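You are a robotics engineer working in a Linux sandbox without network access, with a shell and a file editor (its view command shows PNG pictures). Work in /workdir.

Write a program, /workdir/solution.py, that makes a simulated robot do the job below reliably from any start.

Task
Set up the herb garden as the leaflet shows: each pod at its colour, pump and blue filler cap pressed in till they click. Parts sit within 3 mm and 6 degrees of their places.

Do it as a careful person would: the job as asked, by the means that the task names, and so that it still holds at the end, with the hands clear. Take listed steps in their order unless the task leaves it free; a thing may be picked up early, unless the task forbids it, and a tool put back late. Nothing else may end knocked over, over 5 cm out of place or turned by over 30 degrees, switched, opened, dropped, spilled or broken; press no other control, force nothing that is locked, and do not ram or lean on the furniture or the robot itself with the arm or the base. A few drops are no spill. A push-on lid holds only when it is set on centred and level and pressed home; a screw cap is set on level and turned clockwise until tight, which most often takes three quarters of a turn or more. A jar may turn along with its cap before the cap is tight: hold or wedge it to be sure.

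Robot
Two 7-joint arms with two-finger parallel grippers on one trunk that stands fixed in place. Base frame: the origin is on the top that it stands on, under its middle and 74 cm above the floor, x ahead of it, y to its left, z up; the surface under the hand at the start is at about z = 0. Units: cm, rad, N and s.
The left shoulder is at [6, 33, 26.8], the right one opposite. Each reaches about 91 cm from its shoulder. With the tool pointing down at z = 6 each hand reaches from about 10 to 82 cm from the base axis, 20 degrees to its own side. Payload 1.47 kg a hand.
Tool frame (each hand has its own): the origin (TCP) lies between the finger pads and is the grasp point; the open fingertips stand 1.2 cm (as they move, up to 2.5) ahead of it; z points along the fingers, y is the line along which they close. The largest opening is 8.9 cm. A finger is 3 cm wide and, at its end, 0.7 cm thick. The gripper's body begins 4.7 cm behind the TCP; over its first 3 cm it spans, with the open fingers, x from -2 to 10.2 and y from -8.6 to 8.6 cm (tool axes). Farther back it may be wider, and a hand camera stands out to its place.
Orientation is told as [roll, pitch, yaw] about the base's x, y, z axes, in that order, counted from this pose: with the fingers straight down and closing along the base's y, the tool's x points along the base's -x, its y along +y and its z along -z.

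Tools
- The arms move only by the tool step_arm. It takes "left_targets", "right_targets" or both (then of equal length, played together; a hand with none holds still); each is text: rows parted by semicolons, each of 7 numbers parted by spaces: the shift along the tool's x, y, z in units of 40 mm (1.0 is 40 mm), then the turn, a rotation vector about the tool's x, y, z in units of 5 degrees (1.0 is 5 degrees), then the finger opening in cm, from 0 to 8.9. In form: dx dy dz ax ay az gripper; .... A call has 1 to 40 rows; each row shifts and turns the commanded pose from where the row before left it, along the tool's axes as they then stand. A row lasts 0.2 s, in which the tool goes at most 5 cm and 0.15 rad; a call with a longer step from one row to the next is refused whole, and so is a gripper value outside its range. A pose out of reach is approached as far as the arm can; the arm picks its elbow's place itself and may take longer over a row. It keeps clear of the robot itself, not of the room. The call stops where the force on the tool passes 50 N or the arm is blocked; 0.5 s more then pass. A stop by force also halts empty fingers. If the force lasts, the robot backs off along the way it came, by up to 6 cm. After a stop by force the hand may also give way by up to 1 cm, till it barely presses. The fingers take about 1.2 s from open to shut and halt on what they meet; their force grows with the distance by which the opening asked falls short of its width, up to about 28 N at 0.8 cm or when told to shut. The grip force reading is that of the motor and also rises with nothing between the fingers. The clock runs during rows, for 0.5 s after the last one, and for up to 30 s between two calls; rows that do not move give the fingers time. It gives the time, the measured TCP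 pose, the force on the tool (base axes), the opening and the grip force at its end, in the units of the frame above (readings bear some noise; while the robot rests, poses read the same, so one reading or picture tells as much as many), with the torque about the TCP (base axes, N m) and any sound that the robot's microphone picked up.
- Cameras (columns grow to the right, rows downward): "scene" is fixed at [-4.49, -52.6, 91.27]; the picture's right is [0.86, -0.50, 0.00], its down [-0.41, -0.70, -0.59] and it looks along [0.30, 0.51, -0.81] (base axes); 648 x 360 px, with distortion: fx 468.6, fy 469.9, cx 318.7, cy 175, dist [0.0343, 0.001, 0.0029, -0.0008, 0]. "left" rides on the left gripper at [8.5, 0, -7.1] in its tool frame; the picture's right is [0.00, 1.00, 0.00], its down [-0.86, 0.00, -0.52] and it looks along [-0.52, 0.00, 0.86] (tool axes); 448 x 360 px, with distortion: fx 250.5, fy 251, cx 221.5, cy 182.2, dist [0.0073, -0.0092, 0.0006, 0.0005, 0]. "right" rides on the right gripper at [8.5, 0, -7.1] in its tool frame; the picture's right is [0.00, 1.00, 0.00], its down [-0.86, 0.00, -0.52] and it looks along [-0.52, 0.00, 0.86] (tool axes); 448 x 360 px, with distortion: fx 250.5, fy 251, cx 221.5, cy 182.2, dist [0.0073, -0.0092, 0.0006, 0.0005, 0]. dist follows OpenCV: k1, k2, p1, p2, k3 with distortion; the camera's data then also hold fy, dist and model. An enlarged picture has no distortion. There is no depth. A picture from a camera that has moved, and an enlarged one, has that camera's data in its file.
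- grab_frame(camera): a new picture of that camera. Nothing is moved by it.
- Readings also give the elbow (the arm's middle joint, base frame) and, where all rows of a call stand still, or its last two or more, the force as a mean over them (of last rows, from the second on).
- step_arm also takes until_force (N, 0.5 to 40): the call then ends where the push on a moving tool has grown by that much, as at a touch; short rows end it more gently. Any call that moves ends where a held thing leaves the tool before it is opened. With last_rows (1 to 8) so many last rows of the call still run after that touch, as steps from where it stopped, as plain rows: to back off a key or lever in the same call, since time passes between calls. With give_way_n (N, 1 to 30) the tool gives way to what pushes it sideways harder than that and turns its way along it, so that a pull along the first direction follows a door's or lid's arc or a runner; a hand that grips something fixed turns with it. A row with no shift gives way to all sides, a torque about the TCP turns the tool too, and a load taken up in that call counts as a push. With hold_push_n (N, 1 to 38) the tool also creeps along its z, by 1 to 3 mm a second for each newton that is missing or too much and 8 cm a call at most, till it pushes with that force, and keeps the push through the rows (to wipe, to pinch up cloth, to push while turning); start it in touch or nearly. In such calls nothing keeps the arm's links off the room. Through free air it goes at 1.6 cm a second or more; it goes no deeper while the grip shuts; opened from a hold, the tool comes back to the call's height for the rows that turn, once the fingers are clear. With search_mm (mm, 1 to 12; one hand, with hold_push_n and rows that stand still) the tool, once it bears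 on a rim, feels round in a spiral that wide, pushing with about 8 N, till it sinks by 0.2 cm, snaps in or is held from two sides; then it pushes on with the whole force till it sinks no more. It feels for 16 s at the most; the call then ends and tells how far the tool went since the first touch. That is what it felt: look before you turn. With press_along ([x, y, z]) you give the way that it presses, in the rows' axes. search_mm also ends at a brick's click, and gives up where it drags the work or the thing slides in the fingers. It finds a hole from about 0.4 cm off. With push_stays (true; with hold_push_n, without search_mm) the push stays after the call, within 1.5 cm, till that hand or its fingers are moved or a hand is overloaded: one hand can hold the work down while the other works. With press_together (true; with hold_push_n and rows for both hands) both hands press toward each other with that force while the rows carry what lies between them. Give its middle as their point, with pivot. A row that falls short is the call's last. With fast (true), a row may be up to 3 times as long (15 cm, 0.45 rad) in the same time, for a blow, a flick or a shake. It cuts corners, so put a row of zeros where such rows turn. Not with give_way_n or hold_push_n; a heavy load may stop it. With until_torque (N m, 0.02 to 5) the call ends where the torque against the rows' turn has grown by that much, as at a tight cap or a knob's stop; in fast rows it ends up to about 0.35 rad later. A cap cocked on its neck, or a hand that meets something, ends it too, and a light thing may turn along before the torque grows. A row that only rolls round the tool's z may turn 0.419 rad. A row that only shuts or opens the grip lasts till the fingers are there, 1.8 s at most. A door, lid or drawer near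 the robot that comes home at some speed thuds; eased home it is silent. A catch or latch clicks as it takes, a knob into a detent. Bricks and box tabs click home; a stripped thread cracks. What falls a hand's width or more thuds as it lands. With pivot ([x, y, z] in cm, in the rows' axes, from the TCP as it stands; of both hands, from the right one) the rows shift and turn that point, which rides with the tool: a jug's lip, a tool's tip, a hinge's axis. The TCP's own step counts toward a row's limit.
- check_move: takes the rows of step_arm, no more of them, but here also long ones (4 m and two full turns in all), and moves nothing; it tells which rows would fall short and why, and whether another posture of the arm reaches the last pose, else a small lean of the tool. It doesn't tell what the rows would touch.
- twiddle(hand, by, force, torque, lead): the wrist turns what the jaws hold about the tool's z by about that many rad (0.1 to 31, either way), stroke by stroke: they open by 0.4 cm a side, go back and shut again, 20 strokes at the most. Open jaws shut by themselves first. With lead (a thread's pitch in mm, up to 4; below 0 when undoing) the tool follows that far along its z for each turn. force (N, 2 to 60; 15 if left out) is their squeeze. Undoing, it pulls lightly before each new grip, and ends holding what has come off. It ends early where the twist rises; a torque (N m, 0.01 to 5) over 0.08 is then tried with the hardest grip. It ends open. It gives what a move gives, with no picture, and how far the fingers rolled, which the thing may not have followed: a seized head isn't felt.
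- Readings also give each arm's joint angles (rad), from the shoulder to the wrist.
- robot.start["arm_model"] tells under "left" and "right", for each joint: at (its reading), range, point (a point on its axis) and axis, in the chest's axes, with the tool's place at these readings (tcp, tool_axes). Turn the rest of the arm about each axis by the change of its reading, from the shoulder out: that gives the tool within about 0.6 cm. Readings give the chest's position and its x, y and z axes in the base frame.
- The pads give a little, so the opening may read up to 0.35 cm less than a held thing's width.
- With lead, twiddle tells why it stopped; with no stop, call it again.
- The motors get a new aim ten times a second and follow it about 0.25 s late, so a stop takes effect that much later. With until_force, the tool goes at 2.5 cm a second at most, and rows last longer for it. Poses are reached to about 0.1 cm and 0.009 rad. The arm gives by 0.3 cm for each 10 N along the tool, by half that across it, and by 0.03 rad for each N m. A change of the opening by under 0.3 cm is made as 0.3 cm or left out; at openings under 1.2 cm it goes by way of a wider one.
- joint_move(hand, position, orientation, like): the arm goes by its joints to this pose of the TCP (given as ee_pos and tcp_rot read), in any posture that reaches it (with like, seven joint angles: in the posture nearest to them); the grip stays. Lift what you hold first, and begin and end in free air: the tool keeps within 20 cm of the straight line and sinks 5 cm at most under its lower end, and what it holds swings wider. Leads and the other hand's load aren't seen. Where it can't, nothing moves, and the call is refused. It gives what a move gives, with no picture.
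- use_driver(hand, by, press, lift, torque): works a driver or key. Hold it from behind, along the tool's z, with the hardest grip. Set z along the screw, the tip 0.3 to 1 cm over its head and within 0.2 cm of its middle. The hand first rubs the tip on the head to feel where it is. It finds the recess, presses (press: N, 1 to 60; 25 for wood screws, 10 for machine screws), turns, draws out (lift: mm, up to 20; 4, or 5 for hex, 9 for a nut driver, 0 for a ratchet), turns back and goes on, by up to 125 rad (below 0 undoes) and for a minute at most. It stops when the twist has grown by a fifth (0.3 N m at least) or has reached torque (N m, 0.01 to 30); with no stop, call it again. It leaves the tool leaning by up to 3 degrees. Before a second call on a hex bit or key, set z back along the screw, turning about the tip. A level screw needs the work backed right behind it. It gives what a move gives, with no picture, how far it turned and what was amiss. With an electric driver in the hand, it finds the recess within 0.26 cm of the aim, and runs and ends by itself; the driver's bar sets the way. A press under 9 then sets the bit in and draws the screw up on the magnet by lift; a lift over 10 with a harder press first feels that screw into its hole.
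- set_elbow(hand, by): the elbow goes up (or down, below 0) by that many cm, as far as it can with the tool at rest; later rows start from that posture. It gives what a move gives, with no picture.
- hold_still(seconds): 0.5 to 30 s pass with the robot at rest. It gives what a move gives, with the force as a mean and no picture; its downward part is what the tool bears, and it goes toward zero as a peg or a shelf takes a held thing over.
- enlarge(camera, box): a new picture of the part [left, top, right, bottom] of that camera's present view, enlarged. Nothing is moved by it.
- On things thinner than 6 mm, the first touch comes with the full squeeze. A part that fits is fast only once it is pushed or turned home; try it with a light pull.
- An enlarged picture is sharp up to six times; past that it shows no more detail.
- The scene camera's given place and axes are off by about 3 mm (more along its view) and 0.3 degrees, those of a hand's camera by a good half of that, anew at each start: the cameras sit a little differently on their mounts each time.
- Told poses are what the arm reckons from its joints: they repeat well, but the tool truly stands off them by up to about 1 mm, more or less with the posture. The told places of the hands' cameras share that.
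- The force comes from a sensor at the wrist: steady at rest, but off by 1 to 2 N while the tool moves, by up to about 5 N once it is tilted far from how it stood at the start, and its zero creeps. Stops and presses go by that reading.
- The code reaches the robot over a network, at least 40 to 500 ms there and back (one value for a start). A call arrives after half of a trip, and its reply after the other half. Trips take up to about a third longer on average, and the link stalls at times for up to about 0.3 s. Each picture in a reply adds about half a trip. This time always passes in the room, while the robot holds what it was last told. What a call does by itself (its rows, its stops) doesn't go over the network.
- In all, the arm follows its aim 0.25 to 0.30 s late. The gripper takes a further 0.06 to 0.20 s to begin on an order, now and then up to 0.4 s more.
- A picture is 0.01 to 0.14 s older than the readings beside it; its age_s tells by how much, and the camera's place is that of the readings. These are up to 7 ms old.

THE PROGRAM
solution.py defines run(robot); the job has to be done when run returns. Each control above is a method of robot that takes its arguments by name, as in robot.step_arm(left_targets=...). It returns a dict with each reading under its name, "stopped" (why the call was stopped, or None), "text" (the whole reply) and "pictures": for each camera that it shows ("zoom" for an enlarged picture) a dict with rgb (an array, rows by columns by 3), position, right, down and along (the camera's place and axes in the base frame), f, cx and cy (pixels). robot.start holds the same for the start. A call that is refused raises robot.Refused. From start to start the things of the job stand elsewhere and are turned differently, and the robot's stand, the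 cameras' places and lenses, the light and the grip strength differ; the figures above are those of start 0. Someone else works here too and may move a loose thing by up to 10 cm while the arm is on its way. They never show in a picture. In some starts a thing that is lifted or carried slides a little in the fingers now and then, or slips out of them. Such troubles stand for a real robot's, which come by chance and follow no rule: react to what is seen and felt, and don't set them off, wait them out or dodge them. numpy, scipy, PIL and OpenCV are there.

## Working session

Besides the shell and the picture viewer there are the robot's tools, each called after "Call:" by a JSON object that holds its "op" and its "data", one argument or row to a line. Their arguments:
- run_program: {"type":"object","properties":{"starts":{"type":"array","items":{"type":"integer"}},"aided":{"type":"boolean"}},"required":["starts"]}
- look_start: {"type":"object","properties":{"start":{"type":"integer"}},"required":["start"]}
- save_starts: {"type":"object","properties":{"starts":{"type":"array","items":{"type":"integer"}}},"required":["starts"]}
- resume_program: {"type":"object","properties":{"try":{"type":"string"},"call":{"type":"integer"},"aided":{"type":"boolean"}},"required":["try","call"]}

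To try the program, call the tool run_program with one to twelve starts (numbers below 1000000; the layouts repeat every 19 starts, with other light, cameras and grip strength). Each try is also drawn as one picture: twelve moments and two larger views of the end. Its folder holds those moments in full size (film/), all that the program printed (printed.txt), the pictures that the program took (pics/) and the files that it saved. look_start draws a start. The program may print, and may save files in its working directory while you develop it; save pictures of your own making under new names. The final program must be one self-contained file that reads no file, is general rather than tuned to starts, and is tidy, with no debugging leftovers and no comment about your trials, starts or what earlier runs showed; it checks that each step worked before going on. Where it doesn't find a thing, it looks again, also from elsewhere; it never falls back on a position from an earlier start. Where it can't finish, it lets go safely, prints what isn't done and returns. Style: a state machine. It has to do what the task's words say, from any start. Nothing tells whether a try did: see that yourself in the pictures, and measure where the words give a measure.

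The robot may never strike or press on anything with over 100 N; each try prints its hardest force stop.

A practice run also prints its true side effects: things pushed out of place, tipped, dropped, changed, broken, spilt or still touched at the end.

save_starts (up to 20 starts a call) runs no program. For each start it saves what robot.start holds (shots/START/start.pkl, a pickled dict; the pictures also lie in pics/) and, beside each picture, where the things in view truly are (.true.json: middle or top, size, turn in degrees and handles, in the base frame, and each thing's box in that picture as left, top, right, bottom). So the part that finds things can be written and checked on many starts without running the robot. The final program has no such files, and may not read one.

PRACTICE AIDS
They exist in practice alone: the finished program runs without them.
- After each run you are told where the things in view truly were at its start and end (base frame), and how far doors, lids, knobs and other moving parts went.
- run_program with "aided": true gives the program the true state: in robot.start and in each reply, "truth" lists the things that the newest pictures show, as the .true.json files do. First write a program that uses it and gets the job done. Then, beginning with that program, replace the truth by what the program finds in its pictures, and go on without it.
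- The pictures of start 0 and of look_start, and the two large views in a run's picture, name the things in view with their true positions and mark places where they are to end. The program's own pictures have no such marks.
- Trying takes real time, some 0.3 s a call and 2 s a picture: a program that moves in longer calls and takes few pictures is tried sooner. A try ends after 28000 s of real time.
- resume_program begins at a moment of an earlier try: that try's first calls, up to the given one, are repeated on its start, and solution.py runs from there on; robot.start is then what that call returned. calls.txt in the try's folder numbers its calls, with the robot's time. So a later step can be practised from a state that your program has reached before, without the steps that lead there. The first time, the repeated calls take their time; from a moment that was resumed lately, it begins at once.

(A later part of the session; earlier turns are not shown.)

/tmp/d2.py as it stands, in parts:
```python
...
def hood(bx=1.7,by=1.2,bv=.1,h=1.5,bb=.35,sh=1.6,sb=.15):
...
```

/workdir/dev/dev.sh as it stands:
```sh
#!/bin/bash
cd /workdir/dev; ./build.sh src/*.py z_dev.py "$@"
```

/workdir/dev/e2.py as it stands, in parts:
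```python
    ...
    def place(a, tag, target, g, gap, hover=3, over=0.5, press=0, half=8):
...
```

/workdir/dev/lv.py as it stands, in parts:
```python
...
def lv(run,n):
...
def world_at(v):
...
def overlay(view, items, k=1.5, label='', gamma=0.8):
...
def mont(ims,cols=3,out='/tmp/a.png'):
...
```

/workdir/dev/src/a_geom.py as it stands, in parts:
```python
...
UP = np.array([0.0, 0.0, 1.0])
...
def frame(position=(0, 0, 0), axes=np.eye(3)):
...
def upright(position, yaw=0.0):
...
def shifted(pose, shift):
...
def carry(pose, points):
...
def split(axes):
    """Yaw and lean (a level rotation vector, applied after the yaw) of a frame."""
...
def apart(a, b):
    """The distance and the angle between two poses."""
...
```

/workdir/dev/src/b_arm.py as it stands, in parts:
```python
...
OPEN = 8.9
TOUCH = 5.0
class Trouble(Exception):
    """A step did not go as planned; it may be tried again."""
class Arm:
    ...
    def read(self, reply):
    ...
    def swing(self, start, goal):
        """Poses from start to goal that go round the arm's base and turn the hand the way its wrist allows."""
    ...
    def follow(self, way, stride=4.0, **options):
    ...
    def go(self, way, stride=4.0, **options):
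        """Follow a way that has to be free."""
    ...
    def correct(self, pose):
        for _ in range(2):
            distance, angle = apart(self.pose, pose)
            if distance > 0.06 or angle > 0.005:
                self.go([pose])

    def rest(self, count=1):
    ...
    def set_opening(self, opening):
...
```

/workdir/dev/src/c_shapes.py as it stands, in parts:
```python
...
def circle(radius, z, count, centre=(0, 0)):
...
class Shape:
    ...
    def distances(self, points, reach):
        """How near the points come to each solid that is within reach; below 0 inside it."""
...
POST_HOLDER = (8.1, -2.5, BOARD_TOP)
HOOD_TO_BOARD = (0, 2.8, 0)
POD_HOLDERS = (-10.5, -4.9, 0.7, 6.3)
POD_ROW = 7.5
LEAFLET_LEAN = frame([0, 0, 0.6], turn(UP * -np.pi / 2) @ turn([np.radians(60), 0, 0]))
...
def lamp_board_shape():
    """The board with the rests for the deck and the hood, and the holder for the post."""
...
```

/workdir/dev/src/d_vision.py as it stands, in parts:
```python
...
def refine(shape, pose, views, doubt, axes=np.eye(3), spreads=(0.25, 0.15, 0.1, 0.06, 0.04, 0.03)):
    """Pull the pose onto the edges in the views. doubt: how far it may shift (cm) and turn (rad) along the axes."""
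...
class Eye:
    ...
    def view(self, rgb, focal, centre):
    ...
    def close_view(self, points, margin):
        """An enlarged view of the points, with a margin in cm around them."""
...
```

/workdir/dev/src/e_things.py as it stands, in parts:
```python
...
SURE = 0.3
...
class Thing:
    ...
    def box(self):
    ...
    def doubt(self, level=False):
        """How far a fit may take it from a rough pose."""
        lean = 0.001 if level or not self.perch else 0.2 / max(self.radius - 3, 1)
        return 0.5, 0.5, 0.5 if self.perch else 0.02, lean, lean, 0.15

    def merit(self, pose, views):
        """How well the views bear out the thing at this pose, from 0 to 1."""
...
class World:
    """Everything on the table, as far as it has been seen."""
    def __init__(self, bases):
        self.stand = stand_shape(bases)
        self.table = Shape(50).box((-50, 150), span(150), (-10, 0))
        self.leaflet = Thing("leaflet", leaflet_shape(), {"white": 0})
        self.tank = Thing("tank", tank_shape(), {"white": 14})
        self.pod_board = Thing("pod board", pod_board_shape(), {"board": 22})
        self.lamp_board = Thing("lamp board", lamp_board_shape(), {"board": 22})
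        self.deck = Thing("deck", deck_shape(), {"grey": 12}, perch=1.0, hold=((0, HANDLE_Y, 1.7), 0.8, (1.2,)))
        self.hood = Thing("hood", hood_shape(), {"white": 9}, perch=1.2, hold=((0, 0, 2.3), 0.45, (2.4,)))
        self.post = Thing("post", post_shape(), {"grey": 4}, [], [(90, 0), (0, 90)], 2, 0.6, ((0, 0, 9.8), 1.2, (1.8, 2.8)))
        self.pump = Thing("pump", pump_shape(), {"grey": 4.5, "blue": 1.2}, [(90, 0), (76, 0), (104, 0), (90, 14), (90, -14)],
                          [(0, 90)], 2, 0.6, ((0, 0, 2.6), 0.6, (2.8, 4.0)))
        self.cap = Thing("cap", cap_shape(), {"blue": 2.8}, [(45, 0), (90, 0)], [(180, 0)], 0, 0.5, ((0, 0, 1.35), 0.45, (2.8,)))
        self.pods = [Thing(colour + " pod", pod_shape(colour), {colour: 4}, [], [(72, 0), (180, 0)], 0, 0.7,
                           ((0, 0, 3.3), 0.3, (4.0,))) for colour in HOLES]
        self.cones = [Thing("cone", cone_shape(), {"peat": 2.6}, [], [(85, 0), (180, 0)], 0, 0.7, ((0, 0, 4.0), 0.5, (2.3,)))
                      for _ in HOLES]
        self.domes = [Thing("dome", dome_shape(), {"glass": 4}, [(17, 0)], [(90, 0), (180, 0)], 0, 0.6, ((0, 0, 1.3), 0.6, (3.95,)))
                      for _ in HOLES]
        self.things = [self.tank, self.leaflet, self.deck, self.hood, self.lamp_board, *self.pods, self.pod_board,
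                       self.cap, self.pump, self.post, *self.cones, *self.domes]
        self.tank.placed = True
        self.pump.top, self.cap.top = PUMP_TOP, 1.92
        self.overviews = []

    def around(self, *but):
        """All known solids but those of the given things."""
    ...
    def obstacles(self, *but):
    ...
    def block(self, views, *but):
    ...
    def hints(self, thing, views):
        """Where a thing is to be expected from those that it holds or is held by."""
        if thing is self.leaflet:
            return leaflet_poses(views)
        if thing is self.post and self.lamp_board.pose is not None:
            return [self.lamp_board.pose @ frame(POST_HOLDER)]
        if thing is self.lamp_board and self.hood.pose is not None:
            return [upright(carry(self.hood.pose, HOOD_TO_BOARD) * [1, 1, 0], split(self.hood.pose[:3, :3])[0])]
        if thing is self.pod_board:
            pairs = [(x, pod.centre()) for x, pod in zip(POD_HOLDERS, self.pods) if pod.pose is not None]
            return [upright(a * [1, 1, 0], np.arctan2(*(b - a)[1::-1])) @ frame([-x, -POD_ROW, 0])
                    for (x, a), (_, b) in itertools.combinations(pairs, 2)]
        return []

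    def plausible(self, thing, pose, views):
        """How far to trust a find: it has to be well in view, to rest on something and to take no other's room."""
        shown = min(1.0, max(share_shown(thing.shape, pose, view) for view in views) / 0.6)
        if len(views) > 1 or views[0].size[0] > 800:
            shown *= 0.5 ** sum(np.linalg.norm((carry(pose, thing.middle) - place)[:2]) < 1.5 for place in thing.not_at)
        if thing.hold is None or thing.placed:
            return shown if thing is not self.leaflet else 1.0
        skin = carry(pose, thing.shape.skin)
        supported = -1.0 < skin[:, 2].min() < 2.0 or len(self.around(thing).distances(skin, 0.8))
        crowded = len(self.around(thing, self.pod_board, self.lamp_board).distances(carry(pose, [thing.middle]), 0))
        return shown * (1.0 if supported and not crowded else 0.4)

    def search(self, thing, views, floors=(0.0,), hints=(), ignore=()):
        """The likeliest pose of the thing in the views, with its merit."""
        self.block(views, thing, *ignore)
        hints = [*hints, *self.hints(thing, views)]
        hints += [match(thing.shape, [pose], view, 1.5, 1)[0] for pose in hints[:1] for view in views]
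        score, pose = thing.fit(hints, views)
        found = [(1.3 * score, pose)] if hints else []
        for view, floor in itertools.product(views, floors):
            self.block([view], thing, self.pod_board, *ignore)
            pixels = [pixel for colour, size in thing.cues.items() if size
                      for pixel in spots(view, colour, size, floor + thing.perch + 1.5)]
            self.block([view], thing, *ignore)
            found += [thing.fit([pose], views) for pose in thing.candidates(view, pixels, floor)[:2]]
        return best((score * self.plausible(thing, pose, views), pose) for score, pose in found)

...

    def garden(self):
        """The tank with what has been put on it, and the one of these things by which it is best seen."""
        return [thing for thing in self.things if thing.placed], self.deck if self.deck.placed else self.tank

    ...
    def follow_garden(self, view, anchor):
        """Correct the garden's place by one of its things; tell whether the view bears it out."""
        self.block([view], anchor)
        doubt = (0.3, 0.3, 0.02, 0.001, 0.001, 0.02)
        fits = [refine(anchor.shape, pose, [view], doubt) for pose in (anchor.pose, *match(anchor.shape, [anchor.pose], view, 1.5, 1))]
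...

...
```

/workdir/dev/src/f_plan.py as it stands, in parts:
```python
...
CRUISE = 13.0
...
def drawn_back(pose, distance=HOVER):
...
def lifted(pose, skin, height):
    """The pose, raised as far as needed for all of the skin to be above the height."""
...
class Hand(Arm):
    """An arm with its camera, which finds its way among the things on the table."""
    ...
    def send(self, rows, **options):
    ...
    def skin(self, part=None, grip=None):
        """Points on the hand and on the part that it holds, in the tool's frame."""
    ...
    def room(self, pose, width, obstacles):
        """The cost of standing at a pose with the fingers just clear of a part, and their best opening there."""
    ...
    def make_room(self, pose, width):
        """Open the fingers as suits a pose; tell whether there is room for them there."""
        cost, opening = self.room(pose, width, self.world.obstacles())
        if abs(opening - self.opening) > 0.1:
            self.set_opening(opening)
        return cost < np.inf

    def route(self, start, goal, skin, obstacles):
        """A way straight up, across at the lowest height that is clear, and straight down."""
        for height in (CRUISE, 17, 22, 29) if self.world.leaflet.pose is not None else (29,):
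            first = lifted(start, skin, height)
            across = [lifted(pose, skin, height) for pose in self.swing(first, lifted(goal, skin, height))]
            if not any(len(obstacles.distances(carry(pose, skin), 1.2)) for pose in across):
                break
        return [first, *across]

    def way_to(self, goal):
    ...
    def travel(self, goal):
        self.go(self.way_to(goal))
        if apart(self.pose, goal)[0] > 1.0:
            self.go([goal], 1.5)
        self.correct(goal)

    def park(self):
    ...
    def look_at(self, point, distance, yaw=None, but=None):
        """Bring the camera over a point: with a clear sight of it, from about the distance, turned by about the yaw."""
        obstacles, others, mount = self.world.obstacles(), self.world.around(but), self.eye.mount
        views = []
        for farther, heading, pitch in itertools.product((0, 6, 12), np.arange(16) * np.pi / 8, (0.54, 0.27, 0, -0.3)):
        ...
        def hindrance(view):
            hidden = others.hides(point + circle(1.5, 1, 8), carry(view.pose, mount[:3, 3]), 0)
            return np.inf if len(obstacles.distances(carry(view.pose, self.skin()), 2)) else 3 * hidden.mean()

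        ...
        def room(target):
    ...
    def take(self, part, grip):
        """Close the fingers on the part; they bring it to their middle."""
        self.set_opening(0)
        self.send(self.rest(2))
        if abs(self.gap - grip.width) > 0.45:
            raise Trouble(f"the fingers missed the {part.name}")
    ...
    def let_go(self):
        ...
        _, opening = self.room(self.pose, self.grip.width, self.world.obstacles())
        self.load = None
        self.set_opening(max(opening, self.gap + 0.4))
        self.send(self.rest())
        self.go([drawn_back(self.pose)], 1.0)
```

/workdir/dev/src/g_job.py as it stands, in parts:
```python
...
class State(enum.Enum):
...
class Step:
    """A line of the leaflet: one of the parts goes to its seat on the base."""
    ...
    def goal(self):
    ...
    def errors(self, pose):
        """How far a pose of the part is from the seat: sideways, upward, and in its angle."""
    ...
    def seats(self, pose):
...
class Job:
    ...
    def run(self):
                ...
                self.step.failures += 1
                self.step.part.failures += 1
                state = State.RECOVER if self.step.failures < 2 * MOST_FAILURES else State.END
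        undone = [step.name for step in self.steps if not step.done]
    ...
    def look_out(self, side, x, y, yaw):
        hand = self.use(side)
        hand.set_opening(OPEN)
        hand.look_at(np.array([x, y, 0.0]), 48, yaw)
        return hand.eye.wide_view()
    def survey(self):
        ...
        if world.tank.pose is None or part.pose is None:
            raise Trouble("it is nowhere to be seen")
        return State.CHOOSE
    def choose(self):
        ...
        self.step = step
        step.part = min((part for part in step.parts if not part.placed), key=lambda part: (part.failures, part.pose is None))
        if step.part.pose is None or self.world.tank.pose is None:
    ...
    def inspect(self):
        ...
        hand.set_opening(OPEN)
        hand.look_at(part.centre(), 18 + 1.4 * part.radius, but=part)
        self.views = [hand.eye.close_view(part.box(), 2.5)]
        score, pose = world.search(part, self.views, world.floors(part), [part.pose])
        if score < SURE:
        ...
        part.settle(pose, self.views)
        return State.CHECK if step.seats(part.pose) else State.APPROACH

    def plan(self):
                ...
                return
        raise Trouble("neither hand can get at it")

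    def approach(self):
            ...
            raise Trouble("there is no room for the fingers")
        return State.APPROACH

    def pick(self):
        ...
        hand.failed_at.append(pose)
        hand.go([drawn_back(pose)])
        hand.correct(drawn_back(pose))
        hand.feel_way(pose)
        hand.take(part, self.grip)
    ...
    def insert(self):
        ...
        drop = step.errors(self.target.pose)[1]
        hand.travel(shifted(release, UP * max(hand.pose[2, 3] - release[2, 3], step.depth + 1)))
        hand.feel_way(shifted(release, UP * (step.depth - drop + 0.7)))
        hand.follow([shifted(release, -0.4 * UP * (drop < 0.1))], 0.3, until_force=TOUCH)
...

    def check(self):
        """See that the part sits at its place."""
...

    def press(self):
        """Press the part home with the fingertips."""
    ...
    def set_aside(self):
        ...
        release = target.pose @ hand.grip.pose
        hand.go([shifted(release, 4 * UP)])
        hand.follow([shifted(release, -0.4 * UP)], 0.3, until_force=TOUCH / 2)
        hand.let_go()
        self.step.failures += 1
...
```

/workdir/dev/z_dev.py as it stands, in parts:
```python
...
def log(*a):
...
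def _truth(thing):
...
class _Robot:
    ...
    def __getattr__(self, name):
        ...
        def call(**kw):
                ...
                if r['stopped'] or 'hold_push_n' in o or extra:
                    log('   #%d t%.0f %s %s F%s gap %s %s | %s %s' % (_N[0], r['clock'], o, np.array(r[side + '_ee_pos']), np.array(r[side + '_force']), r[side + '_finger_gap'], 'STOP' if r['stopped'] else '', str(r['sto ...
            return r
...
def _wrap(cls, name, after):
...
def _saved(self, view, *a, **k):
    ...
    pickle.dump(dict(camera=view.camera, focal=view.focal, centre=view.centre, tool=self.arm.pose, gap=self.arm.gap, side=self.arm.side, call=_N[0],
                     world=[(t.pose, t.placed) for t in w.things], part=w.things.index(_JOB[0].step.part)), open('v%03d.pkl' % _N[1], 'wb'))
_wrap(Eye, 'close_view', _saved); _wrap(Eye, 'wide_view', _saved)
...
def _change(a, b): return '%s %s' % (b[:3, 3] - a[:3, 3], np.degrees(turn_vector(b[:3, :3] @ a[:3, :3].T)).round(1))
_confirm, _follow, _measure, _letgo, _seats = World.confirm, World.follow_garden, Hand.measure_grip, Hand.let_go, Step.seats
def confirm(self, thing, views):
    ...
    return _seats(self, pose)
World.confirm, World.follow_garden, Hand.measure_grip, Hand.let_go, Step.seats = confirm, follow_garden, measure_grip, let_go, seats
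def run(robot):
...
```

View /tmp/a.png

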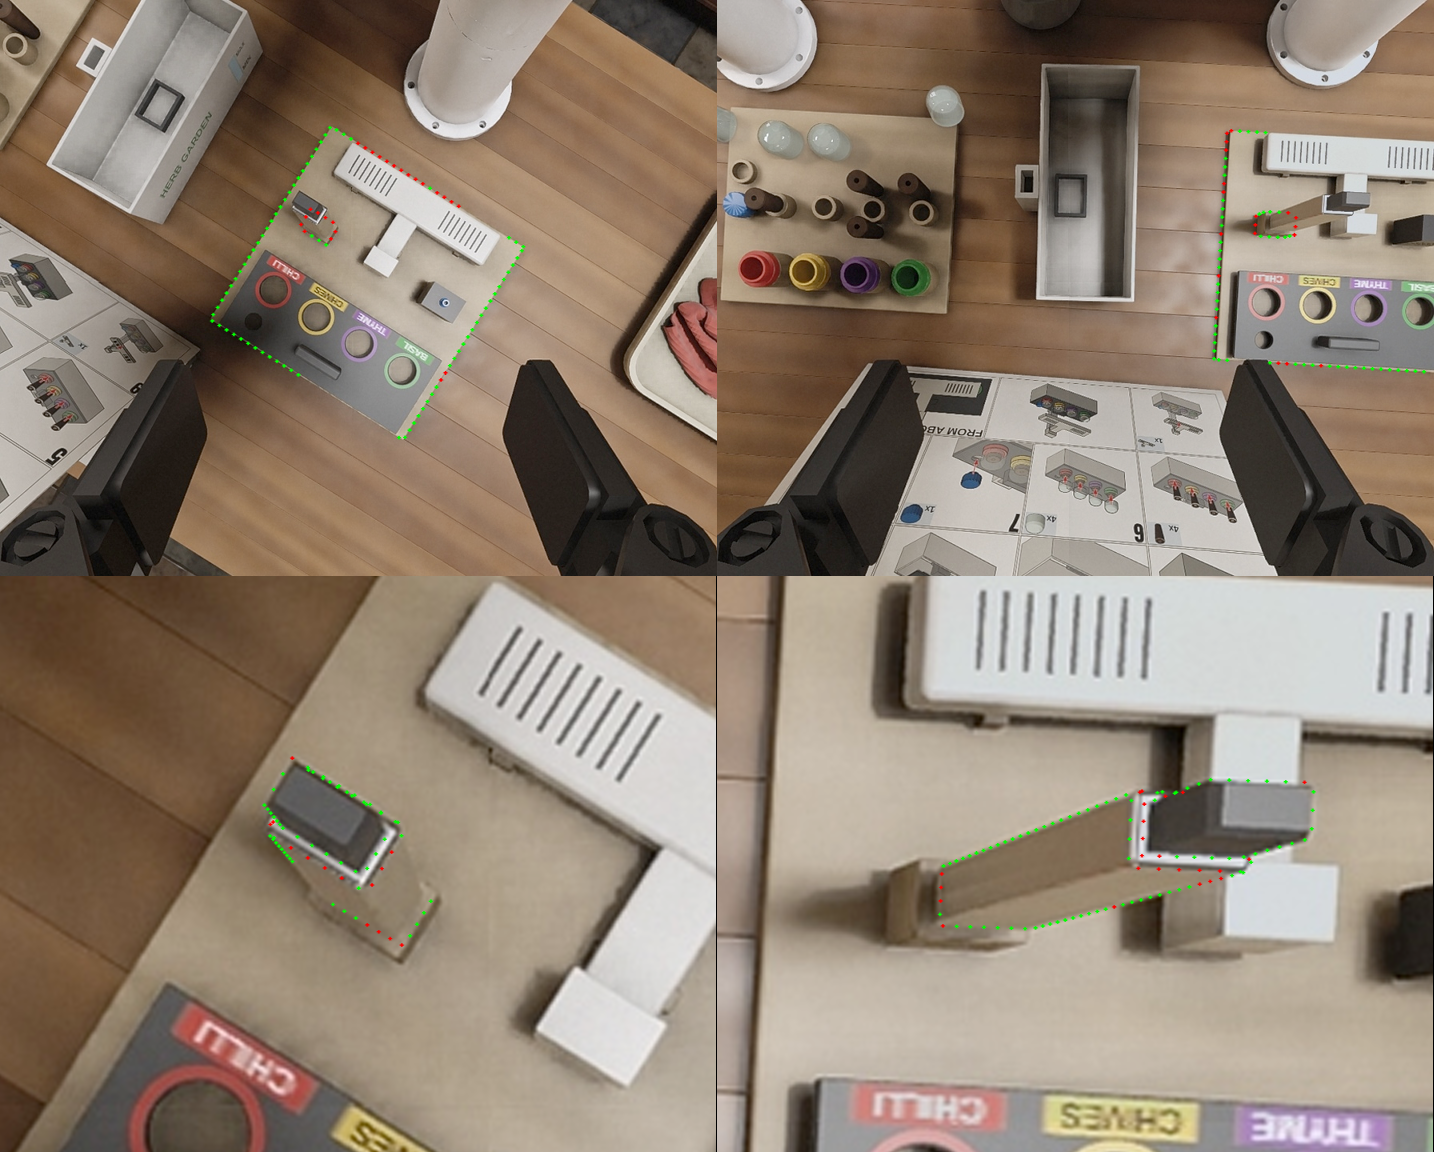

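```bash
cd /workdir/dev; cat > ed.py <<'E'
def sub(f,*pairs):
    p='/workdir/dev/'+(f if '/' in f or f.startswith('z_') else 'src/'+f); s=open(p).read()
    for a,b in zip(pairs[::2],pairs[1::2]):
        assert s.count(a)==1,(f,s.count(a),a[:80]); s=s.replace(a,b)
    open(p,'w').write(s)
def between(f,a,b,new):
    p='/workdir/dev/src/'+f; s=open(p).read(); i=s.index(a); j=s.index(b,i) if b else len(s)
    open(p,'w').write(s[:i]+new+s[j:])
E
python - <<'E'
from ed import *
sub('c_shapes.py',"HOOD_TO_BOARD = (0, 2.8, 0)\n","HOOD_TO_BOARD = (0, 2.8, 0)\nDECK_TO_BOARD = (0, -8.0, 0)\n")
sub('e_things.py',
'{"board": 22})\n        self.lamp_board','{"board": 0})\n        self.lamp_board',
'lamp_board_shape(), {"board": 22})','lamp_board_shape(), {"board": 0})',
'''        if thing is self.lamp_board and self.hood.pose is not None:
            return [upright(carry(self.hood.pose, HOOD_TO_BOARD) * [1, 1, 0], split(self.hood.pose[:3, :3])[0])]
''','''        if thing is self.lamp_board:
            return [upright(carry(part.pose, offset) * [1, 1, 0], split(part.pose[:3, :3])[0])
                    for part, offset in ((self.hood, HOOD_TO_BOARD), (self.deck, DECK_TO_BOARD)) if part.pose is not None]
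''',
"0.5 if self.perch else 0.02, lean","0.5 if self.perch else 0.002, lean",
"doubt = (0.3, 0.3, 0.02, 0.001, 0.001, 0.02)","doubt = (0.3, 0.3, 0.002, 0.001, 0.001, 0.02)",
'''        found = [(1.3 * score, pose)] if hints else []
''','''        found = [(score * (1.3 if any(thing.cues.values()) else 3), pose)] if hints else []
''',
'''        crowded = len(self.around(thing, self.pod_board, self.lamp_board).distances(carry(pose, [thing.middle]), 0))
''','''        core = thing.middle + np.outer(np.linspace(-0.4, 0.4, 25), UP * np.ptp(thing.shape.skin[:, 2]))
        others = self.around(thing, self.pod_board, self.lamp_board, *self.pods * (thing in self.cones + self.domes))
        crowded = len(others.distances(carry(pose, core), -0.1))
''',
'''        if len(views) > 1 or views[0].size[0] > 800:
            shown *= 0.5 ** sum(np.linalg.norm((carry(pose, thing.middle) - place)[:2]) < 1.5 for place in thing.not_at)
''','''        if thing.pose is None and any(np.linalg.norm((carry(pose, thing.middle) - place)[:2]) < 1.5 for place in thing.not_at):
            shown *= 0.5
''',
'''    def garden(self):''','''    def find_seated(self, thing, seat, view):
        """How the thing stands at its seat, or None if the view does not show it there."""
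        self.block([view], thing)
        pose = refine(thing.shape, seat, [view], (0.2, 0.2, 0.08, 0.02, 0.02, 0.05))
        return pose if thing.merit(pose, [view]) > SURE else None

    def garden(self):''')
sub('b_arm.py','''            if distance > 0.06 or angle > 0.005:''','''            if distance > 0.08 or angle > 0.006:''')
sub('f_plan.py',
'''        for height in (CRUISE, 17, 22, 29) if self.world.leaflet.pose is not None else (29,):
            first = lifted(start, skin, height)
            across = [lifted(pose, skin, height) for pose in self.swing(first, lifted(goal, skin, height))]
            if not any(len(obstacles.distances(carry(pose, skin), 1.2)) for pose in across):
                break
        return [first, *across]
''','''        levels = (29,) if self.world.leaflet.pose is None else (CRUISE, 17, 22, 29) if self.load else (17, 22, 29)
        for height in levels:
            first = lifted(start, skin, height)
            across = [lifted(pose, skin, height) for pose in self.swing(first, lifted(goal, skin, height))]
            if not any(len(obstacles.distances(carry(pose, skin) + leeway, 1.2)) for pose in across for leeway in circle(2.5, 0, 4)):
                break
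        return [first, *across]
''',
'''        self.go(self.way_to(goal))
        if apart(self.pose, goal)[0] > 1.0:
            self.go([goal], 1.5)
        self.correct(goal)
''','''        first, *across = self.way_to(goal)
        self.go([first, first, *across, across[-1], across[-1], goal], 3.5)
''',
'''        cost, opening = self.room(pose, width, self.world.obstacles())
        if abs(opening - self.opening) > 0.1:
            self.set_opening(opening)
        return cost < np.inf
''','''        cost, self.opening = self.room(pose, width, self.world.obstacles())
        return cost < np.inf
''',
'''        """Open the fingers as suits a pose; tell whether there is room for them there."""''',
'''        """Choose the opening that suits a pose; tell whether there is room for the fingers there."""''',
'''            self.go(self.way_to(goal))

    def look_at''','''            self.travel(goal)

    def look_at''',
'''        obstacles, others, mount = self.world.obstacles(), self.world.around(but), self.eye.mount
''','''        obstacles, others, mount = self.world.obstacles(self.load), self.world.around(but, self.load), self.eye.mount
        if not self.load:
            self.opening = OPEN
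''',
"carry(view.pose, self.skin()), 2))","carry(view.pose, self.skin(self.load, self.grip)), 2))",
'''        self.set_opening(0)
        self.send(self.rest(2))
''','''        self.opening = 0.0
        self.send(self.rest(2))
''',
'''        self.load = None
        self.set_opening(max(opening, self.gap + 0.4))
        self.send(self.rest())
        self.go([drawn_back(self.pose)], 1.0)
''','''        self.load = None
        self.set_opening(max(opening, self.gap + 0.4))
        self.go([self.pose, drawn_back(self.pose)], 1.5)
''')
between('g_job.py',"    def check(self):","    def press(self):",'''    def sits(self, view):
        step = self.step
        pose = self.world.find_seated(step.part, step.goal(), view)
        if pose is None or not step.seats(pose):
            return False
        step.part.pose = pose if step.part is self.world.post else step.goal()
        step.part.placed = step.done = step.pressed or not step.clicks
        return True

    def check(self):
        """See that the part sits at its place."""
        step, part = self.step, self.step.part
        if not self.sits(self.hand.eye.close_view(part.box(), 1.5)):
            part.upset = True
            raise Trouble("it does not sit right")
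        return State.CHOOSE if step.done else State.PRESS

''')
sub('g_job.py',
'''        hand.set_opening(OPEN)
        hand.look_at(np.array''','''        hand.look_at(np.array''',
'''        hand.set_opening(OPEN)
        hand.look_at(part''','''        hand.look_at(part''',
'''        score, pose = world.search(part, self.views''','''        if step.errors(part.pose)[0] < 1.5 and self.sits(self.views[0]):
            return State.CHOOSE if step.done else State.PRESS
        score, pose = world.search(part, self.views''',
'''        return State.CHECK if step.seats(part.pose) else State.APPROACH''','''        return State.APPROACH''',
'''                self.step.part.failures += 1
''','',
'''        raise Trouble("neither hand can get at it")''','''        part.failures += 1
        raise Trouble("neither hand can get at it")''',
'''            raise Trouble("it is nowhere to be seen")''','''            part.failures += 1
            raise Trouble("it is nowhere to be seen")''',
'''key=lambda part: (part.failures, part.pose is None))''','''key=lambda part: part.failures)''',
'''        hand.go([drawn_back(pose)])
        hand.correct(drawn_back(pose))
''','''        hand.go([drawn_back(pose)])
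''',
'''        hand.travel(shifted(release, UP * max(hand.pose[2, 3] - release[2, 3], step.depth + 1)))
''','''        hand.go(hand.swing(hand.pose, frame([*release[:2, 3], hand.pose[2, 3]], release[:3, :3])))
''',
'''        hand.go([shifted(release, 4 * UP)])
        hand.follow([shifted(release, -0.4 * UP)], 0.3, until_force=TOUCH / 2)
''','''        hand.follow([shifted(release, 4 * UP), shifted(release, -0.4 * UP)], 0.4, until_force=TOUCH)
        if hand.pose[2, 3] > release[2, 3] + 1.5:
            raise Trouble("something is in the way where it was to be set down")
''')
sub('z_dev.py',"part=w.things.index(_JOB[0].step.part))","names=[t.name for t in w.things], part=w.things.index(_JOB[0].step.part))",
"World.confirm, World.follow_garden, Hand","_wrap(World, 'find_seated', lambda s, r, t, seat, v: log('  seated v%d merit' % v.n, None if r is None else round(t.merit(r, [v]), 2), _truth(t)))\nWorld.confirm, World.follow_garden, Hand",
"str(r['stopped'] or '')[:110], str(extra)[:260] if extra else ''))","str(r['stopped'] or '').split('): ')[-1][:60], str({k: v for k, v in extra.items() if not k.startswith('stopped')})[:200] if extra else ''))")
E
./dev.sh
```

```text
1738 ../solution.pyTraceback (most recent call last):
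  File "<stdin>", line 137, in <module>
  File "/workdir/dev/ed.py", line 4, in sub
    assert s.count(a)==1,(f,s.count(a),a[:80]); s=s.replace(a,b)
           ^^^^^^^^^^^^^
AssertionError: ('z_dev.py', 2, 'World.confirm, World.follow_garden, Hand')
```

Call:
{"op": "run_program", "data": {
  "starts": [0,4],
  "aided": true
}}

```text
start 0: the program ran to its end; ended at 171 s after 110 calls; force stops 0; side effects: none; picture: runs/014_start0/film.png
truly, at the start (base frame, cm): herb garden tank middle [25.1, 4.2, 3.6], turned 179.0 degrees; garden deck middle [39.5, 34.4, 2.8], turned -93.0 degrees; green basil pod middle [34.6, -13.9, 3.1], turned -93.0 degrees; seeded peat cone middle [24.6, -13.7, 3.1], turned 148.0 degrees; sprouting dome middle [14.6, -10.9, 2.0], turned -147.0 degrees; purple thyme pod middle [34.3, -19.5, 3.1], turned -93.0 degrees; seeded peat cone middle [24.3, -19.2, 3.1], turned -101.0 degrees; yellow chives pod middle [34.0, -25.1, 3.1], turned -93.0 degrees; seeded peat cone middle [29.2, -19.2, 3.1], turned 42.0 degrees; sprouting dome middle [19.0, -24.2, 2.3], turned -93.0 degrees; red chilli pod middle [33.7, -30.7, 3.1], turned -93.0 degrees; seeded peat cone middle [26.2, -30.2, 3.1], turned -93.0 degrees; sprouting dome middle [18.7, -29.8, 2.3], turned -93.0 degrees; lamp post middle [28.6, 27.0, 8.0], turned -93.0 degrees; grow lamp hood middle [24.4, 35.3, 3.0], turned -93.0 degrees; garden pump middle [29.5, 43.0, 3.4], turned -93.0 degrees
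truly, at the end (base frame, cm): herb garden tank middle [34.1, -5.0, 3.9], turned 179.0 degrees; garden deck middle [39.5, 34.4, 2.8], turned -93.0 degrees; green basil pod middle [34.6, -13.9, 3.1], turned -93.0 degrees; seeded peat cone middle [24.6, -13.7, 3.1], turned 148.0 degrees; sprouting dome middle [14.6, -10.9, 2.0], turned -147.0 degrees; purple thyme pod middle [34.3, -19.5, 3.1], turned -93.0 degrees; seeded peat cone middle [24.3, -19.2, 3.1], turned -101.0 degrees; sprouting dome middle [16.5, -37.9, 2.0], turned 97.0 degrees; yellow chives pod middle [34.0, -25.1, 3.1], turned -93.0 degrees; seeded peat cone middle [29.2, -19.2, 3.1], turned 42.0 degrees; sprouting dome middle [19.0, -24.2, 2.3], turned -93.0 degrees; red chilli pod middle [33.7, -30.7, 3.1], turned -93.0 degrees; seeded peat cone middle [26.2, -30.2, 3.1], turned -93.0 degrees; sprouting dome middle [18.7, -29.8, 2.3], turned -93.0 degrees; lamp post middle [28.6, 27.0, 8.0], turned -93.0 degrees; grow lamp hood middle [24.4, 35.3, 3.0], turned -93.0 degrees
pump on the tank: it does not sit right
pump on the tank: the garden is not where it was
pump on the tank: the garden is not where it was
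pump on the tank: something is in the way where it was to be set down
pump on the tank: the garden is not where it was
pump on the tank: the garden is not where it was
pump on the tank: something is in the way where it was to be set down
Not done: pump on the tank; deck on the tank; green pod on the deck; purple pod on the deck; yellow pod on the deck; red pod on the deck; cone on the green pod; cone on the purple pod; cone on the yellow pod; cone on the red pod; dome on the green pod; dome on the purple pod; dome on the yellow pod; dome on the red pod; cap on the deck; post on the tank; hood on the post

start 4: the program ran to its end; ended at 1137 s after 549 calls; force stops 0; side effects: none; picture: runs/014_start4/film.png
truly, at the start (base frame, cm): herb garden tank middle [34.6, 1.6, 3.6], turned -91.0 degrees; garden deck middle [38.0, 31.3, 2.8], turned -91.0 degrees; green basil pod middle [37.5, -16.3, 3.1], turned -88.0 degrees; seeded peat cone middle [31.1, -19.2, 3.1], turned 30.0 degrees; sprouting dome middle [17.6, -14.1, 1.9], turned 176.0 degrees; purple thyme pod middle [37.6, -21.9, 3.1], turned -88.0 degrees; seeded peat cone middle [28.4, -23.8, 3.1], turned -170.0 degrees; sprouting dome middle [17.3, -24.7, 1.9], turned 75.0 degrees; yellow chives pod middle [37.8, -27.5, 3.1], turned -88.0 degrees; seeded peat cone middle [30.3, -27.8, 3.1], turned -88.0 degrees; sprouting dome middle [31.8, -38.6, 2.3], turned 176.0 degrees; red chilli pod middle [38.0, -33.1, 3.1], turned -88.0 degrees; seeded peat cone middle [30.5, -33.3, 3.1], turned -88.0 degrees; sprouting dome middle [19.6, -40.7, 2.0], turned 29.0 degrees; lamp post middle [27.4, 23.5, 8.0], turned -91.0 degrees; grow lamp hood middle [22.9, 31.6, 3.0], turned -91.0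 degrees
truly, at the end (base frame, cm): herb garden tank middle [34.6, 1.6, 3.6], turned -91.0 degrees; garden deck middle [33.4, 1.6, 8.2], turned -91.0 degrees; green basil pod middle [31.9, 10.4, 7.0], turned -90.0 degrees; seeded peat cone middle [31.7, -6.9, 7.6], turned 32.0 degrees; sprouting dome middle [31.8, -1.2, 10.0], turned -106.0 degrees; purple thyme pod middle [31.9, 4.6, 7.0], turned -21.0 degrees; seeded peat cone middle [31.9, 10.5, 7.6], turned -175.0 degrees; sprouting dome middle [31.7, -7.0, 10.0], turned -1.0 degrees; yellow chives pod middle [31.7, -1.2, 7.0], turned -136.0 degrees; seeded peat cone middle [32.0, 4.6, 7.6], turned -51.0 degrees; sprouting dome middle [32.0, 10.5, 10.0], turned 174.0 degrees; red chilli pod middle [31.6, -7.0, 7.0], turned -61.0 degrees; seeded peat cone middle [31.8, -1.2, 7.6], turned -64.0 degrees; sprouting dome middle [32.0, 4.6, 10.0], turned -35.0 degrees; lamp post middle [39.4, 1.5, 12.0], turned -91.0 degrees; grow lamp hood middle [34.8, 1.6, 18.0], turned -91.0 degrees
post on the tank: it does not go in
hood on the post: it does not sit right
hood on the post: it does not sit right
hood on the post: it does not sit right
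hood on the post: it does not sit right
hood on the post: the left hand did not get through (stopped in row 8 (left hand): the force on the tool changed by as much as was asked; the commanded pose now lies on the row's line, as far along as the tool got)
hood on the post: it does not sit right
Not done: hood on the post
```

```bash
cd /workdir/dev; python - <<'E'
from ed import *
sub('z_dev.py',"part=w.things.index(_JOB[0].step.part))","names=[t.name for t in w.things], part=w.things.index(_JOB[0].step.part))",
"World.confirm, World.follow_garden, Hand.measure_grip, Hand.let_go, Step.seats = confirm","_wrap(World, 'find_seated', lambda s, r, t, seat, v: log('  seated v%d merit' % v.n, None if r is None else round(t.merit(r, [v]), 2), _truth(t)))\nWorld.confirm, World.follow_garden, Hand.measure_grip, Hand.let_go, Step.seats = confirm",
"str(r['stopped'] or '')[:110], str(extra)[:260] if extra else ''))","str(r['stopped'] or '').split('): ')[-1][:60], str({k: v for k, v in extra.items() if not k.startswith('stopped')})[:200] if extra else ''))")
E
cd /workdir/runs/014_start0; cut -c1-200 log.txt | sed -n '24,100p' | grep -v "^     "
```

```text
  search v3 dome 0.33
  cpu 22
INSPECT [pump on the tank] left call 19  real 49
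  search v4 pump 0.84
  part [29.55 43.02  0.96] y86.6 t0.0  TRUE d[0.05 0.02 0.16] yaw -93.0 tilt 0
APPROACH [pump on the tank] left call 23  real 81
  confirm v5 pump True merit 0.62 [-0.01 -0.05 -0.03] [-0.  0.  0.]  TRUE d[ 0.04 -0.03  0.12] yaw -93.0 tilt 0
  part [29.54 42.99  0.93] y86.3 t0.0  TRUE d[ 0.04 -0.01  0.13] yaw -93.0 tilt 0
  grip to_seat True pitch 0 lean 0 twist -0.47 open 5.6 [0.   0.   1.85]
PICK [pump on the tank] left call 26  real 88
  gap 4.01
AIM [pump on the tank] left call 31  real 99
  follow v6 tank True merit 0.43 [ 0.04 -0.11  0.  ] [-0. -0. -0.]
  in hand v7 True merit 0.43 [-0.05 -0.01  0.05] [ 0.2 -0.3 -0.2]
  follow v7 tank True merit 0.32 [-0.01 -0.04  0.  ] [ 0.  -0.  -0.1]
  tank [25.03  5.24 -0.  ] y178.6 t0.0  TRUE d[-0.1  -0.16 -0.  ] yaw 179.0 tilt 0 | part  TRUE d[-0.04 -0.03  0.04] yaw 179.0 tilt 0
INSERT [pump on the tank] left call 36  real 108
   #40 t78 {'until_force': 5.0} [24.99  3.42  5.91] F[1.4 2.  0.3] gap 4.01 STOP | stopped in row 4 (left hand): the force on the tool changed by as much as was asked; the commanded pose now li {'stop
   #41 t86 {'hold_push_n': 10, 'search_mm': 4} [24.92  3.85  5.26] F[ 1.2 -1.6 -2. ] gap 4.01 STOP | stopped in row 8 (left hand): it sank and bears again, or is held from two sides; the commanded pos
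  let go: errors [0.44 0.05 0.02] F [ 1.2 -1.6 -2. ]
CHECK [pump on the tank] left call 43  real 138
  !! TROUBLE Trouble it does not sit right
RECOVER [pump on the tank] left call 44  real 139
INSPECT [pump on the tank] left call 45  real 141
  seats? [0.35 0.01 0.02]
  search v9 pump 0.60
  part [24.86  3.71  2.01] y-1.9 t0.0  TRUE d[-0.04 -0.19  1.31] yaw 178.0 tilt 0
APPROACH [pump on the tank] left call 48  real 145
  confirm v10 pump True merit 0.55 [ 0.02  0.06 -1.15] [ 0.   0.  -0.1]  TRUE d[-0.02 -0.13  0.16] yaw 178.0 tilt 0
  part [24.87  3.79  0.82] y-1.8 t0.0  TRUE d[-0.03 -0.11  0.12] yaw 178.0 tilt 0
  grip to_seat True pitch 0 lean 0 twist -0.61 open 5.6 [0.   0.   1.85]
PICK [pump on the tank] left call 51  real 149
  gap 4.01
AIM [pump on the tank] left call 57  real 159
  follow v11 tank False merit 0.01 [0. 0. 0.] [0. 0. 0.]
  !! TROUBLE GardenMoved the garden is not where it was
RECOVER [pump on the tank] left call 60  real 164
  search v12 tank 0.07
AIM [pump on the tank] left call 66  real 172
  follow v13 tank False merit 0.01 [0. 0. 0.] [0. 0. 0.]
  !! TROUBLE GardenMoved the garden is not where it was
RECOVER [pump on the tank] left call 69  real 179
  search v14 tank 0.06
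SET_ASIDE [pump on the tank] left call 75  real 187
  in hand v15 True merit 0.23 [ 0.12 -0.02 -0.03] [ 0.1  1.7 -0.3]
   #79 t129 {'until_force': 5.0} [33.99 -5.55  6.  ] F[ 0.2 -0.5 -8. ] gap 4.01 STOP | stopped in row 11 (left hand): the force on the tool changed by as much as was asked; the commanded pose now l {'
  !! TROUBLE Trouble something is in the way where it was to be set down
RECOVER [pump on the tank] left call 79  real 200
AIM [pump on the tank] left call 80  real 203
  follow v16 tank False merit 0.00 [0. 0. 0.] [0. 0. 0.]
  !! TROUBLE GardenMoved the garden is not where it was
RECOVER [pump on the tank] left call 83  real 208
  search v17 tank 0.04
AIM [pump on the tank] left call 89  real 216
  follow v18 tank False merit 0.00 [0. 0. 0.] [0. 0. 0.]
  !! TROUBLE GardenMoved the garden is not where it was
```

```bash
cd /workdir/runs/014_start4; cut -c1-190 log.txt | sed -n '/INSPECT .dome on the red/,$p' | head -120; grep -c . log.txt; tail -1 log.txt
```

```text
INSPECT [dome on the red pod] right call 334  real 977
  search v72 dome 0.69
  part [ 17.57 -24.64   0.66] y-76.0 t11.4  TRUE d[-0.03  0.04  0.23] yaw 75.0 tilt 16
APPROACH [dome on the red pod] right call 337  real 986
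  confirm v73 dome True merit 0.63 [-0.   -0.13 -0.37] [-2.4  1.7  1.8]  TRUE d[ 0.01 -0.04 -0.14] yaw 75.0 tilt 16
  part [ 17.57 -24.76   0.3 ] y-76.3 t9.4  TRUE d[ 0.03 -0.01 -0.12] yaw 75.0 tilt 16
  grip to_seat True pitch 30 lean 22 twist -0.29 open 5.6 [ 0.   -0.    1.85]
PICK [dome on the red pod] right call 340  real 997
  gap 3.97
AIM [dome on the red pod] right call 344  real 1010
  follow v74 deck True merit 0.55 [-0.01 -0.22  0.  ] [0.  0.  0.1]
  in hand v75 True merit 0.51 [ 0.03  0.   -0.14] [ 0.3  4.6 -0.2]
  tank [33.48  1.59  0.  ] y-91.0 t0.0  TRUE d[ 0.08 -0.04  0.  ] yaw -91.0 tilt 0 | part  TRUE d[-0.05  0.08 -0.1 ] yaw -1.0 tilt 7
INSERT [dome on the red pod] right call 349  real 1024
   #353 t713 {'until_force': 5.0} [32.43 -8.05 11.94] F[ 0.3 -0.4 -0.3] gap 3.97 STOP | stopped in row 8 (right hand): the force on the tool changed by as much as was asked; the commanded po
   #354 t717 {'hold_push_n': 10, 'search_mm': 4} [32.36 -7.88 11.28] F[ 0.  -0.3  0.3] gap 3.97 STOP | stopped in row 8 (right hand): it sank and bears again, or is held from two sides; the 
  let go: errors [ 0.2  -0.11  0.01] F [ 0.  -0.3  0.3]
CHECK [dome on the red pod] right call 356  real 1065
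  seats? [ 0.1 -0.1  0. ]
INSPECT [cap on the deck] right call 357  real 1066
  search v77 cap 0.90
  part [ 26.9  -38.5    0.97] y-2.8 t0.0 
APPROACH [cap on the deck] right call 360  real 1074
  confirm v78 cap True merit 0.80 [ 0.01  0.04 -0.08] [-0.  -0.   2.2] 
  part [ 26.91 -38.5    0.95] y-2.8 t0.0 
  grip to_seat True pitch 0 lean 0 twist -1.31 open 4.4 [0.   0.   2.06]
PICK [cap on the deck] right call 363  real 1081
  gap 2.81
AIM [cap on the deck] right call 368  real 1096
  follow v79 deck True merit 0.50 [0.05 0.08 0.  ] [0. 0. 0.]
  in hand v80 True merit 0.54 [-0.07  0.01  0.06] [ 0.3  2.5 -0.1]
  follow v80 deck True merit 0.62 [0.01 0.   0.  ] [ 0.   0.  -0.1]
  tank [33.55  1.67  0.  ] y-91.1 t0.0  TRUE d[0.14 0.04 0.  ] yaw -91.0 tilt 0 | part 
INSERT [cap on the deck] right call 373  real 1109
   #378 t759 {'until_force': 5.0} [36.27 -7.05 10.74] F[ 0.3 -0.7  0.9] gap 2.81 STOP | stopped in row 6 (right hand): the force on the tool changed by as much as was asked; the commanded po
   #379 t762 {'hold_push_n': 28} [36.3  -7.06 10.51] F[-8.4 -9.3 27. ] gap 2.81  |  {'heard': 'snap'}
  let go: errors [ 0.01 -0.03  0.  ] F [-8.4 -9.3 27. ]
CHECK [cap on the deck] right call 381  real 1148
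  seats? [0.03 0.06 0.  ]
INSPECT [post on the tank] left call 383  real 1154
  search v82 post 0.82
  part [27.38 23.43  0.62] y-91.2 t0.0  TRUE d[-0.02 -0.07 -0.18] yaw -91.0 tilt 0
APPROACH [post on the tank] left call 386  real 1160
  confirm v83 post True merit 0.51 [-0.2   0.13 -0.31] [ 0.   0.  -0.7]  TRUE d[-0.22  0.06 -0.5 ] yaw -91.0 tilt 0
  part [27.34 23.54  0.53] y-91.6 t0.0  TRUE d[-0.06  0.04 -0.27] yaw -91.0 tilt 0
  grip to_seat True pitch 0 lean 0 twist 0.39 open 4.4 [0.   0.   1.31]
PICK [post on the tank] left call 389  real 1166
  gap 2.81
AIM [post on the tank] left call 393  real 1177
  follow v84 deck True merit 0.50 [-0.13  0.06  0.  ] [0.  0.  0.7]
  in hand v85 True merit 0.28 [1.55 0.   0.  ] [-0.4  8.4 -0.7]
  follow v85 tank True merit 0.63 [ 0.04 -0.08  0.  ] [-0.   0.  -0.5]
  tank [33.46  1.65  0.  ] y-90.9 t0.0  TRUE d[0.06 0.03 0.  ] yaw -91.0 tilt 0 | part  TRUE d[ 0.47  0.1  -0.3 ] yaw -91.0 tilt 0
INSERT [post on the tank] left call 398  real 1187
   #401 t807 {'until_force': 5.0} [39.83  1.43 18.46] F[-0.3  0.2  1.6] gap 2.81 STOP | stopped in row 5 (left hand): the force on the tool changed by as much as was asked; the commanded pos
   #402 t825 {'hold_push_n': 10, 'search_mm': 4} [39.9   1.71 18.38] F[-0.4  0.5  7.3] gap 2.81  |  {'the left tool went since the first touch': [0.05, 0.33, -0.07]}
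  !! TROUBLE Trouble it does not go in
RECOVER [post on the tank] left call 402  real 1267
AIM [post on the tank] left call 403  real 1272
  follow v86 deck True merit 0.65 [-0.09  0.07  0.  ] [0. 0. 0.]
  in hand v87 True merit 0.32 [-2.12 -0.04  0.02] [  0.4 -10.8  -0.1]
  follow v87 tank True merit 0.66 [ 0.04 -0.06  0.  ] [ 0.  0. -0.]
  tank [33.41  1.67  0.  ] y-90.9 t0.0  TRUE d[0.01 0.05 0.  ] yaw -91.0 tilt 0 | part  TRUE d[-0.27  0.13 -0.31] yaw -92.0 tilt 11
INSERT [post on the tank] left call 408  real 1280
   #413 t842 {'until_force': 5.0} [39.78  1.47 16.09] F[-1.2  0.3  1. ] gap 2.81 STOP | stopped in row 12 (left hand): the force on the tool changed by as much as was asked; the commanded po
  let go: errors [0.06 0.11 0.01] F [-1.2  0.3  1. ]
CHECK [post on the tank] left call 415  real 1311
  seats? [ 0.03 -0.12  0.02]
INSPECT [hood on the post] left call 416  real 1312
  search v89 hood 0.42
  part [27.28 31.44  1.45] y-90.9 t0.0  TRUE d[ 0.08 -0.09 -0.1 ] yaw -91.0 tilt 0
APPROACH [hood on the post] left call 419  real 1320
  confirm v90 hood True merit 0.64 [ 0.13  0.12 -0.02] [-0.   0.  -0.3]  TRUE d[ 0.21  0.05 -0.12] yaw -91.0 tilt 0
  part [27.32 31.42  1.21] y-91.1 t0.0  TRUE d[ 0.12 -0.09 -0.34] yaw -91.0 tilt 0
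  grip to_seat True pitch 0 lean 0 twist 1.62 open 4.0 [0.   0.   2.08]
PICK [hood on the post] left call 422  real 1330
  gap 2.19
AIM [hood on the post] left call 426  real 1341
  follow v91 deck True merit 0.45 [-0.01  0.08  0.  ] [ 0.   0.  -0.1]
  in hand v92 True merit 0.59 [-0.16 -0.    0.07] [ 1.2 -1.1  1.4]
  confirm v92 post True merit 0.49 [ 0.38  0.35 -0.39] [ 2.2 -1.7  1.1]  TRUE d[ 0.2   0.23 -0.52] yaw -92.0 tilt 0
  tank [33.4   1.75  0.  ] y-91.0 t0.0  TRUE d[-0.    0.13  0.  ] yaw -91.0 tilt 0 | part  TRUE d[ 0.09 -0.01 -0.22] yaw -92.0 tilt 0
INSERT [hood on the post] left call 431  real 1353
   #436 t890 {'until_force': 5.0} [39.59  1.58 20.94] F[-0.7 -1.   1.5] gap 2.19 STOP | stopped in row 12 (left hand): the force on the tool changed by as much as was asked; the commanded po
  let go: errors [0.03 0.23 0.  ] F [-0.7 -1.   1.5]
CHECK [hood on the post] left call 438  real 1379
  seats? [0.56 0.01 0.03]
  !! TROUBLE Trouble it does not sit right
RECOVER [hood on the post] left call 439  real 1380
INSPECT [hood on the post] left call 440  real 1383
  seats? [0.59 0.05 0.01]
  search v94 hood 0.95
  part [39.24  1.89 16.42] y-90.9 t0.0  TRUE d[ 0.14  0.16 -0.13] yaw -91.0 tilt 4
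APPROACH [hood on the post] left call 443  real 1390
  confirm v95 hood True merit 0.54 [-0.13  0.1  -0.06] [0.  0.  1.8]  TRUE d[ 0.    0.12 -0.19] yaw -91.0 tilt 4
  part [39.21  1.93 16.47] y-90.2 t2.2  TRUE d[ 0.06  0.12 -0.23] yaw -91.0 tilt 4
  grip to_seat True pitch 0 lean 2 twist -0.80 open 4.0 [0.   0.   2.08]
PICK [hood on the post] left call 446  real 1398
  gap 2.24
AIM [hood on the post] left call 452  real 1418
  follow v96 deck True merit 0.31 [ 0.02 -0.04  0.  ] [ 0.  0. -0.]
  in hand v97 True merit 0.47 [ 0.    0.04 -0.05] [-0.5 -0.1 -1.8]
  confirm v97 post True merit 0.49 [-0.6   0.49 -0.48] [-0.1  2.   2.7]  TRUE d[-0.12  0.68 -0.99] yaw -91.0 tilt 0
  tank [33.42  1.71  0.  ] y-91.0 t0.0  TRUE d[0.01 0.09 0.  ] yaw -91.0 tilt 0 | part  TRUE d[ 0.01  0.13 -0.13] yaw -91.0 tilt 2
INSERT [hood on the post] left call 457  real 1427
   #460 t935 {'until_force': 5.0} [39.57  1.91 20.97] F[-1.2  0.1 -1.1] gap 2.24 STOP | stopped in row 10 (left hand): the force on the tool changed by as much as was asked; the commanded po
   #461 t952 {'hold_push_n': 10, 'search_mm': 4} [39.66  1.87 20.84] F[-2.2  0.2  7. ] gap 2.19  |  {'the left tool went since the first touch': [0.05, 0.05, 0.01]}
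  let go: errors [0.12 0.68 0.03] F [-2.2  0.2  7. ]
CHECK [hood on the post] left call 463  real 1549
  seats? [0.5  0.2  0.01]
  !! TROUBLE Trouble it does not sit right
RECOVER [hood on the post] left call 464  real 1550
INSPECT [hood on the post] left call 465  real 1554
  seats? [0.53 0.06 0.05]
  search v99 hood 0.46
  part [39.24  1.57 16.27] y-90.9 t0.0  TRUE d[ 0.14  0.04 -0.28] yaw -91.0 tilt 4
APPROACH [hood on the post] left call 468  real 1562
  confirm v100 hood True merit 0.57 [-0.13  0.32  0.02] [ 0. -0.  2.]  TRUE d[ 0.01  0.22 -0.27] yaw -91.0 tilt 4
  part [39.17  1.82 16.37] y-89.2 t0.0  TRUE d[ 0.07  0.16 -0.18] yaw -91.0 tilt 4
  grip to_seat True pitch 0 lean 0 twist -0.80 open 4.0 [0.   0.   2.08]
486
END real 2070 calls 549
```

```bash
cd /workdir/dev; cat > /tmp/t2.py <<'E'
exec(open('/workdir/dev/lv.py').read())
ims=[]
for n in eval(sys.argv[2]):
    v=lv(sys.argv[1],n); W,p=world_at(v); W.block([v],p)
    ims.append(overlay(v,[(p.shape,p.pose)] if len(sys.argv)<4 else [],480/v.size[0],str(n)+' '+p.name))
mont(ims,3)
E
python /tmp/t2.py '014_start4' '(82,83,85,88,89,90,92,93,94)' x
```

```text
(no output)
```

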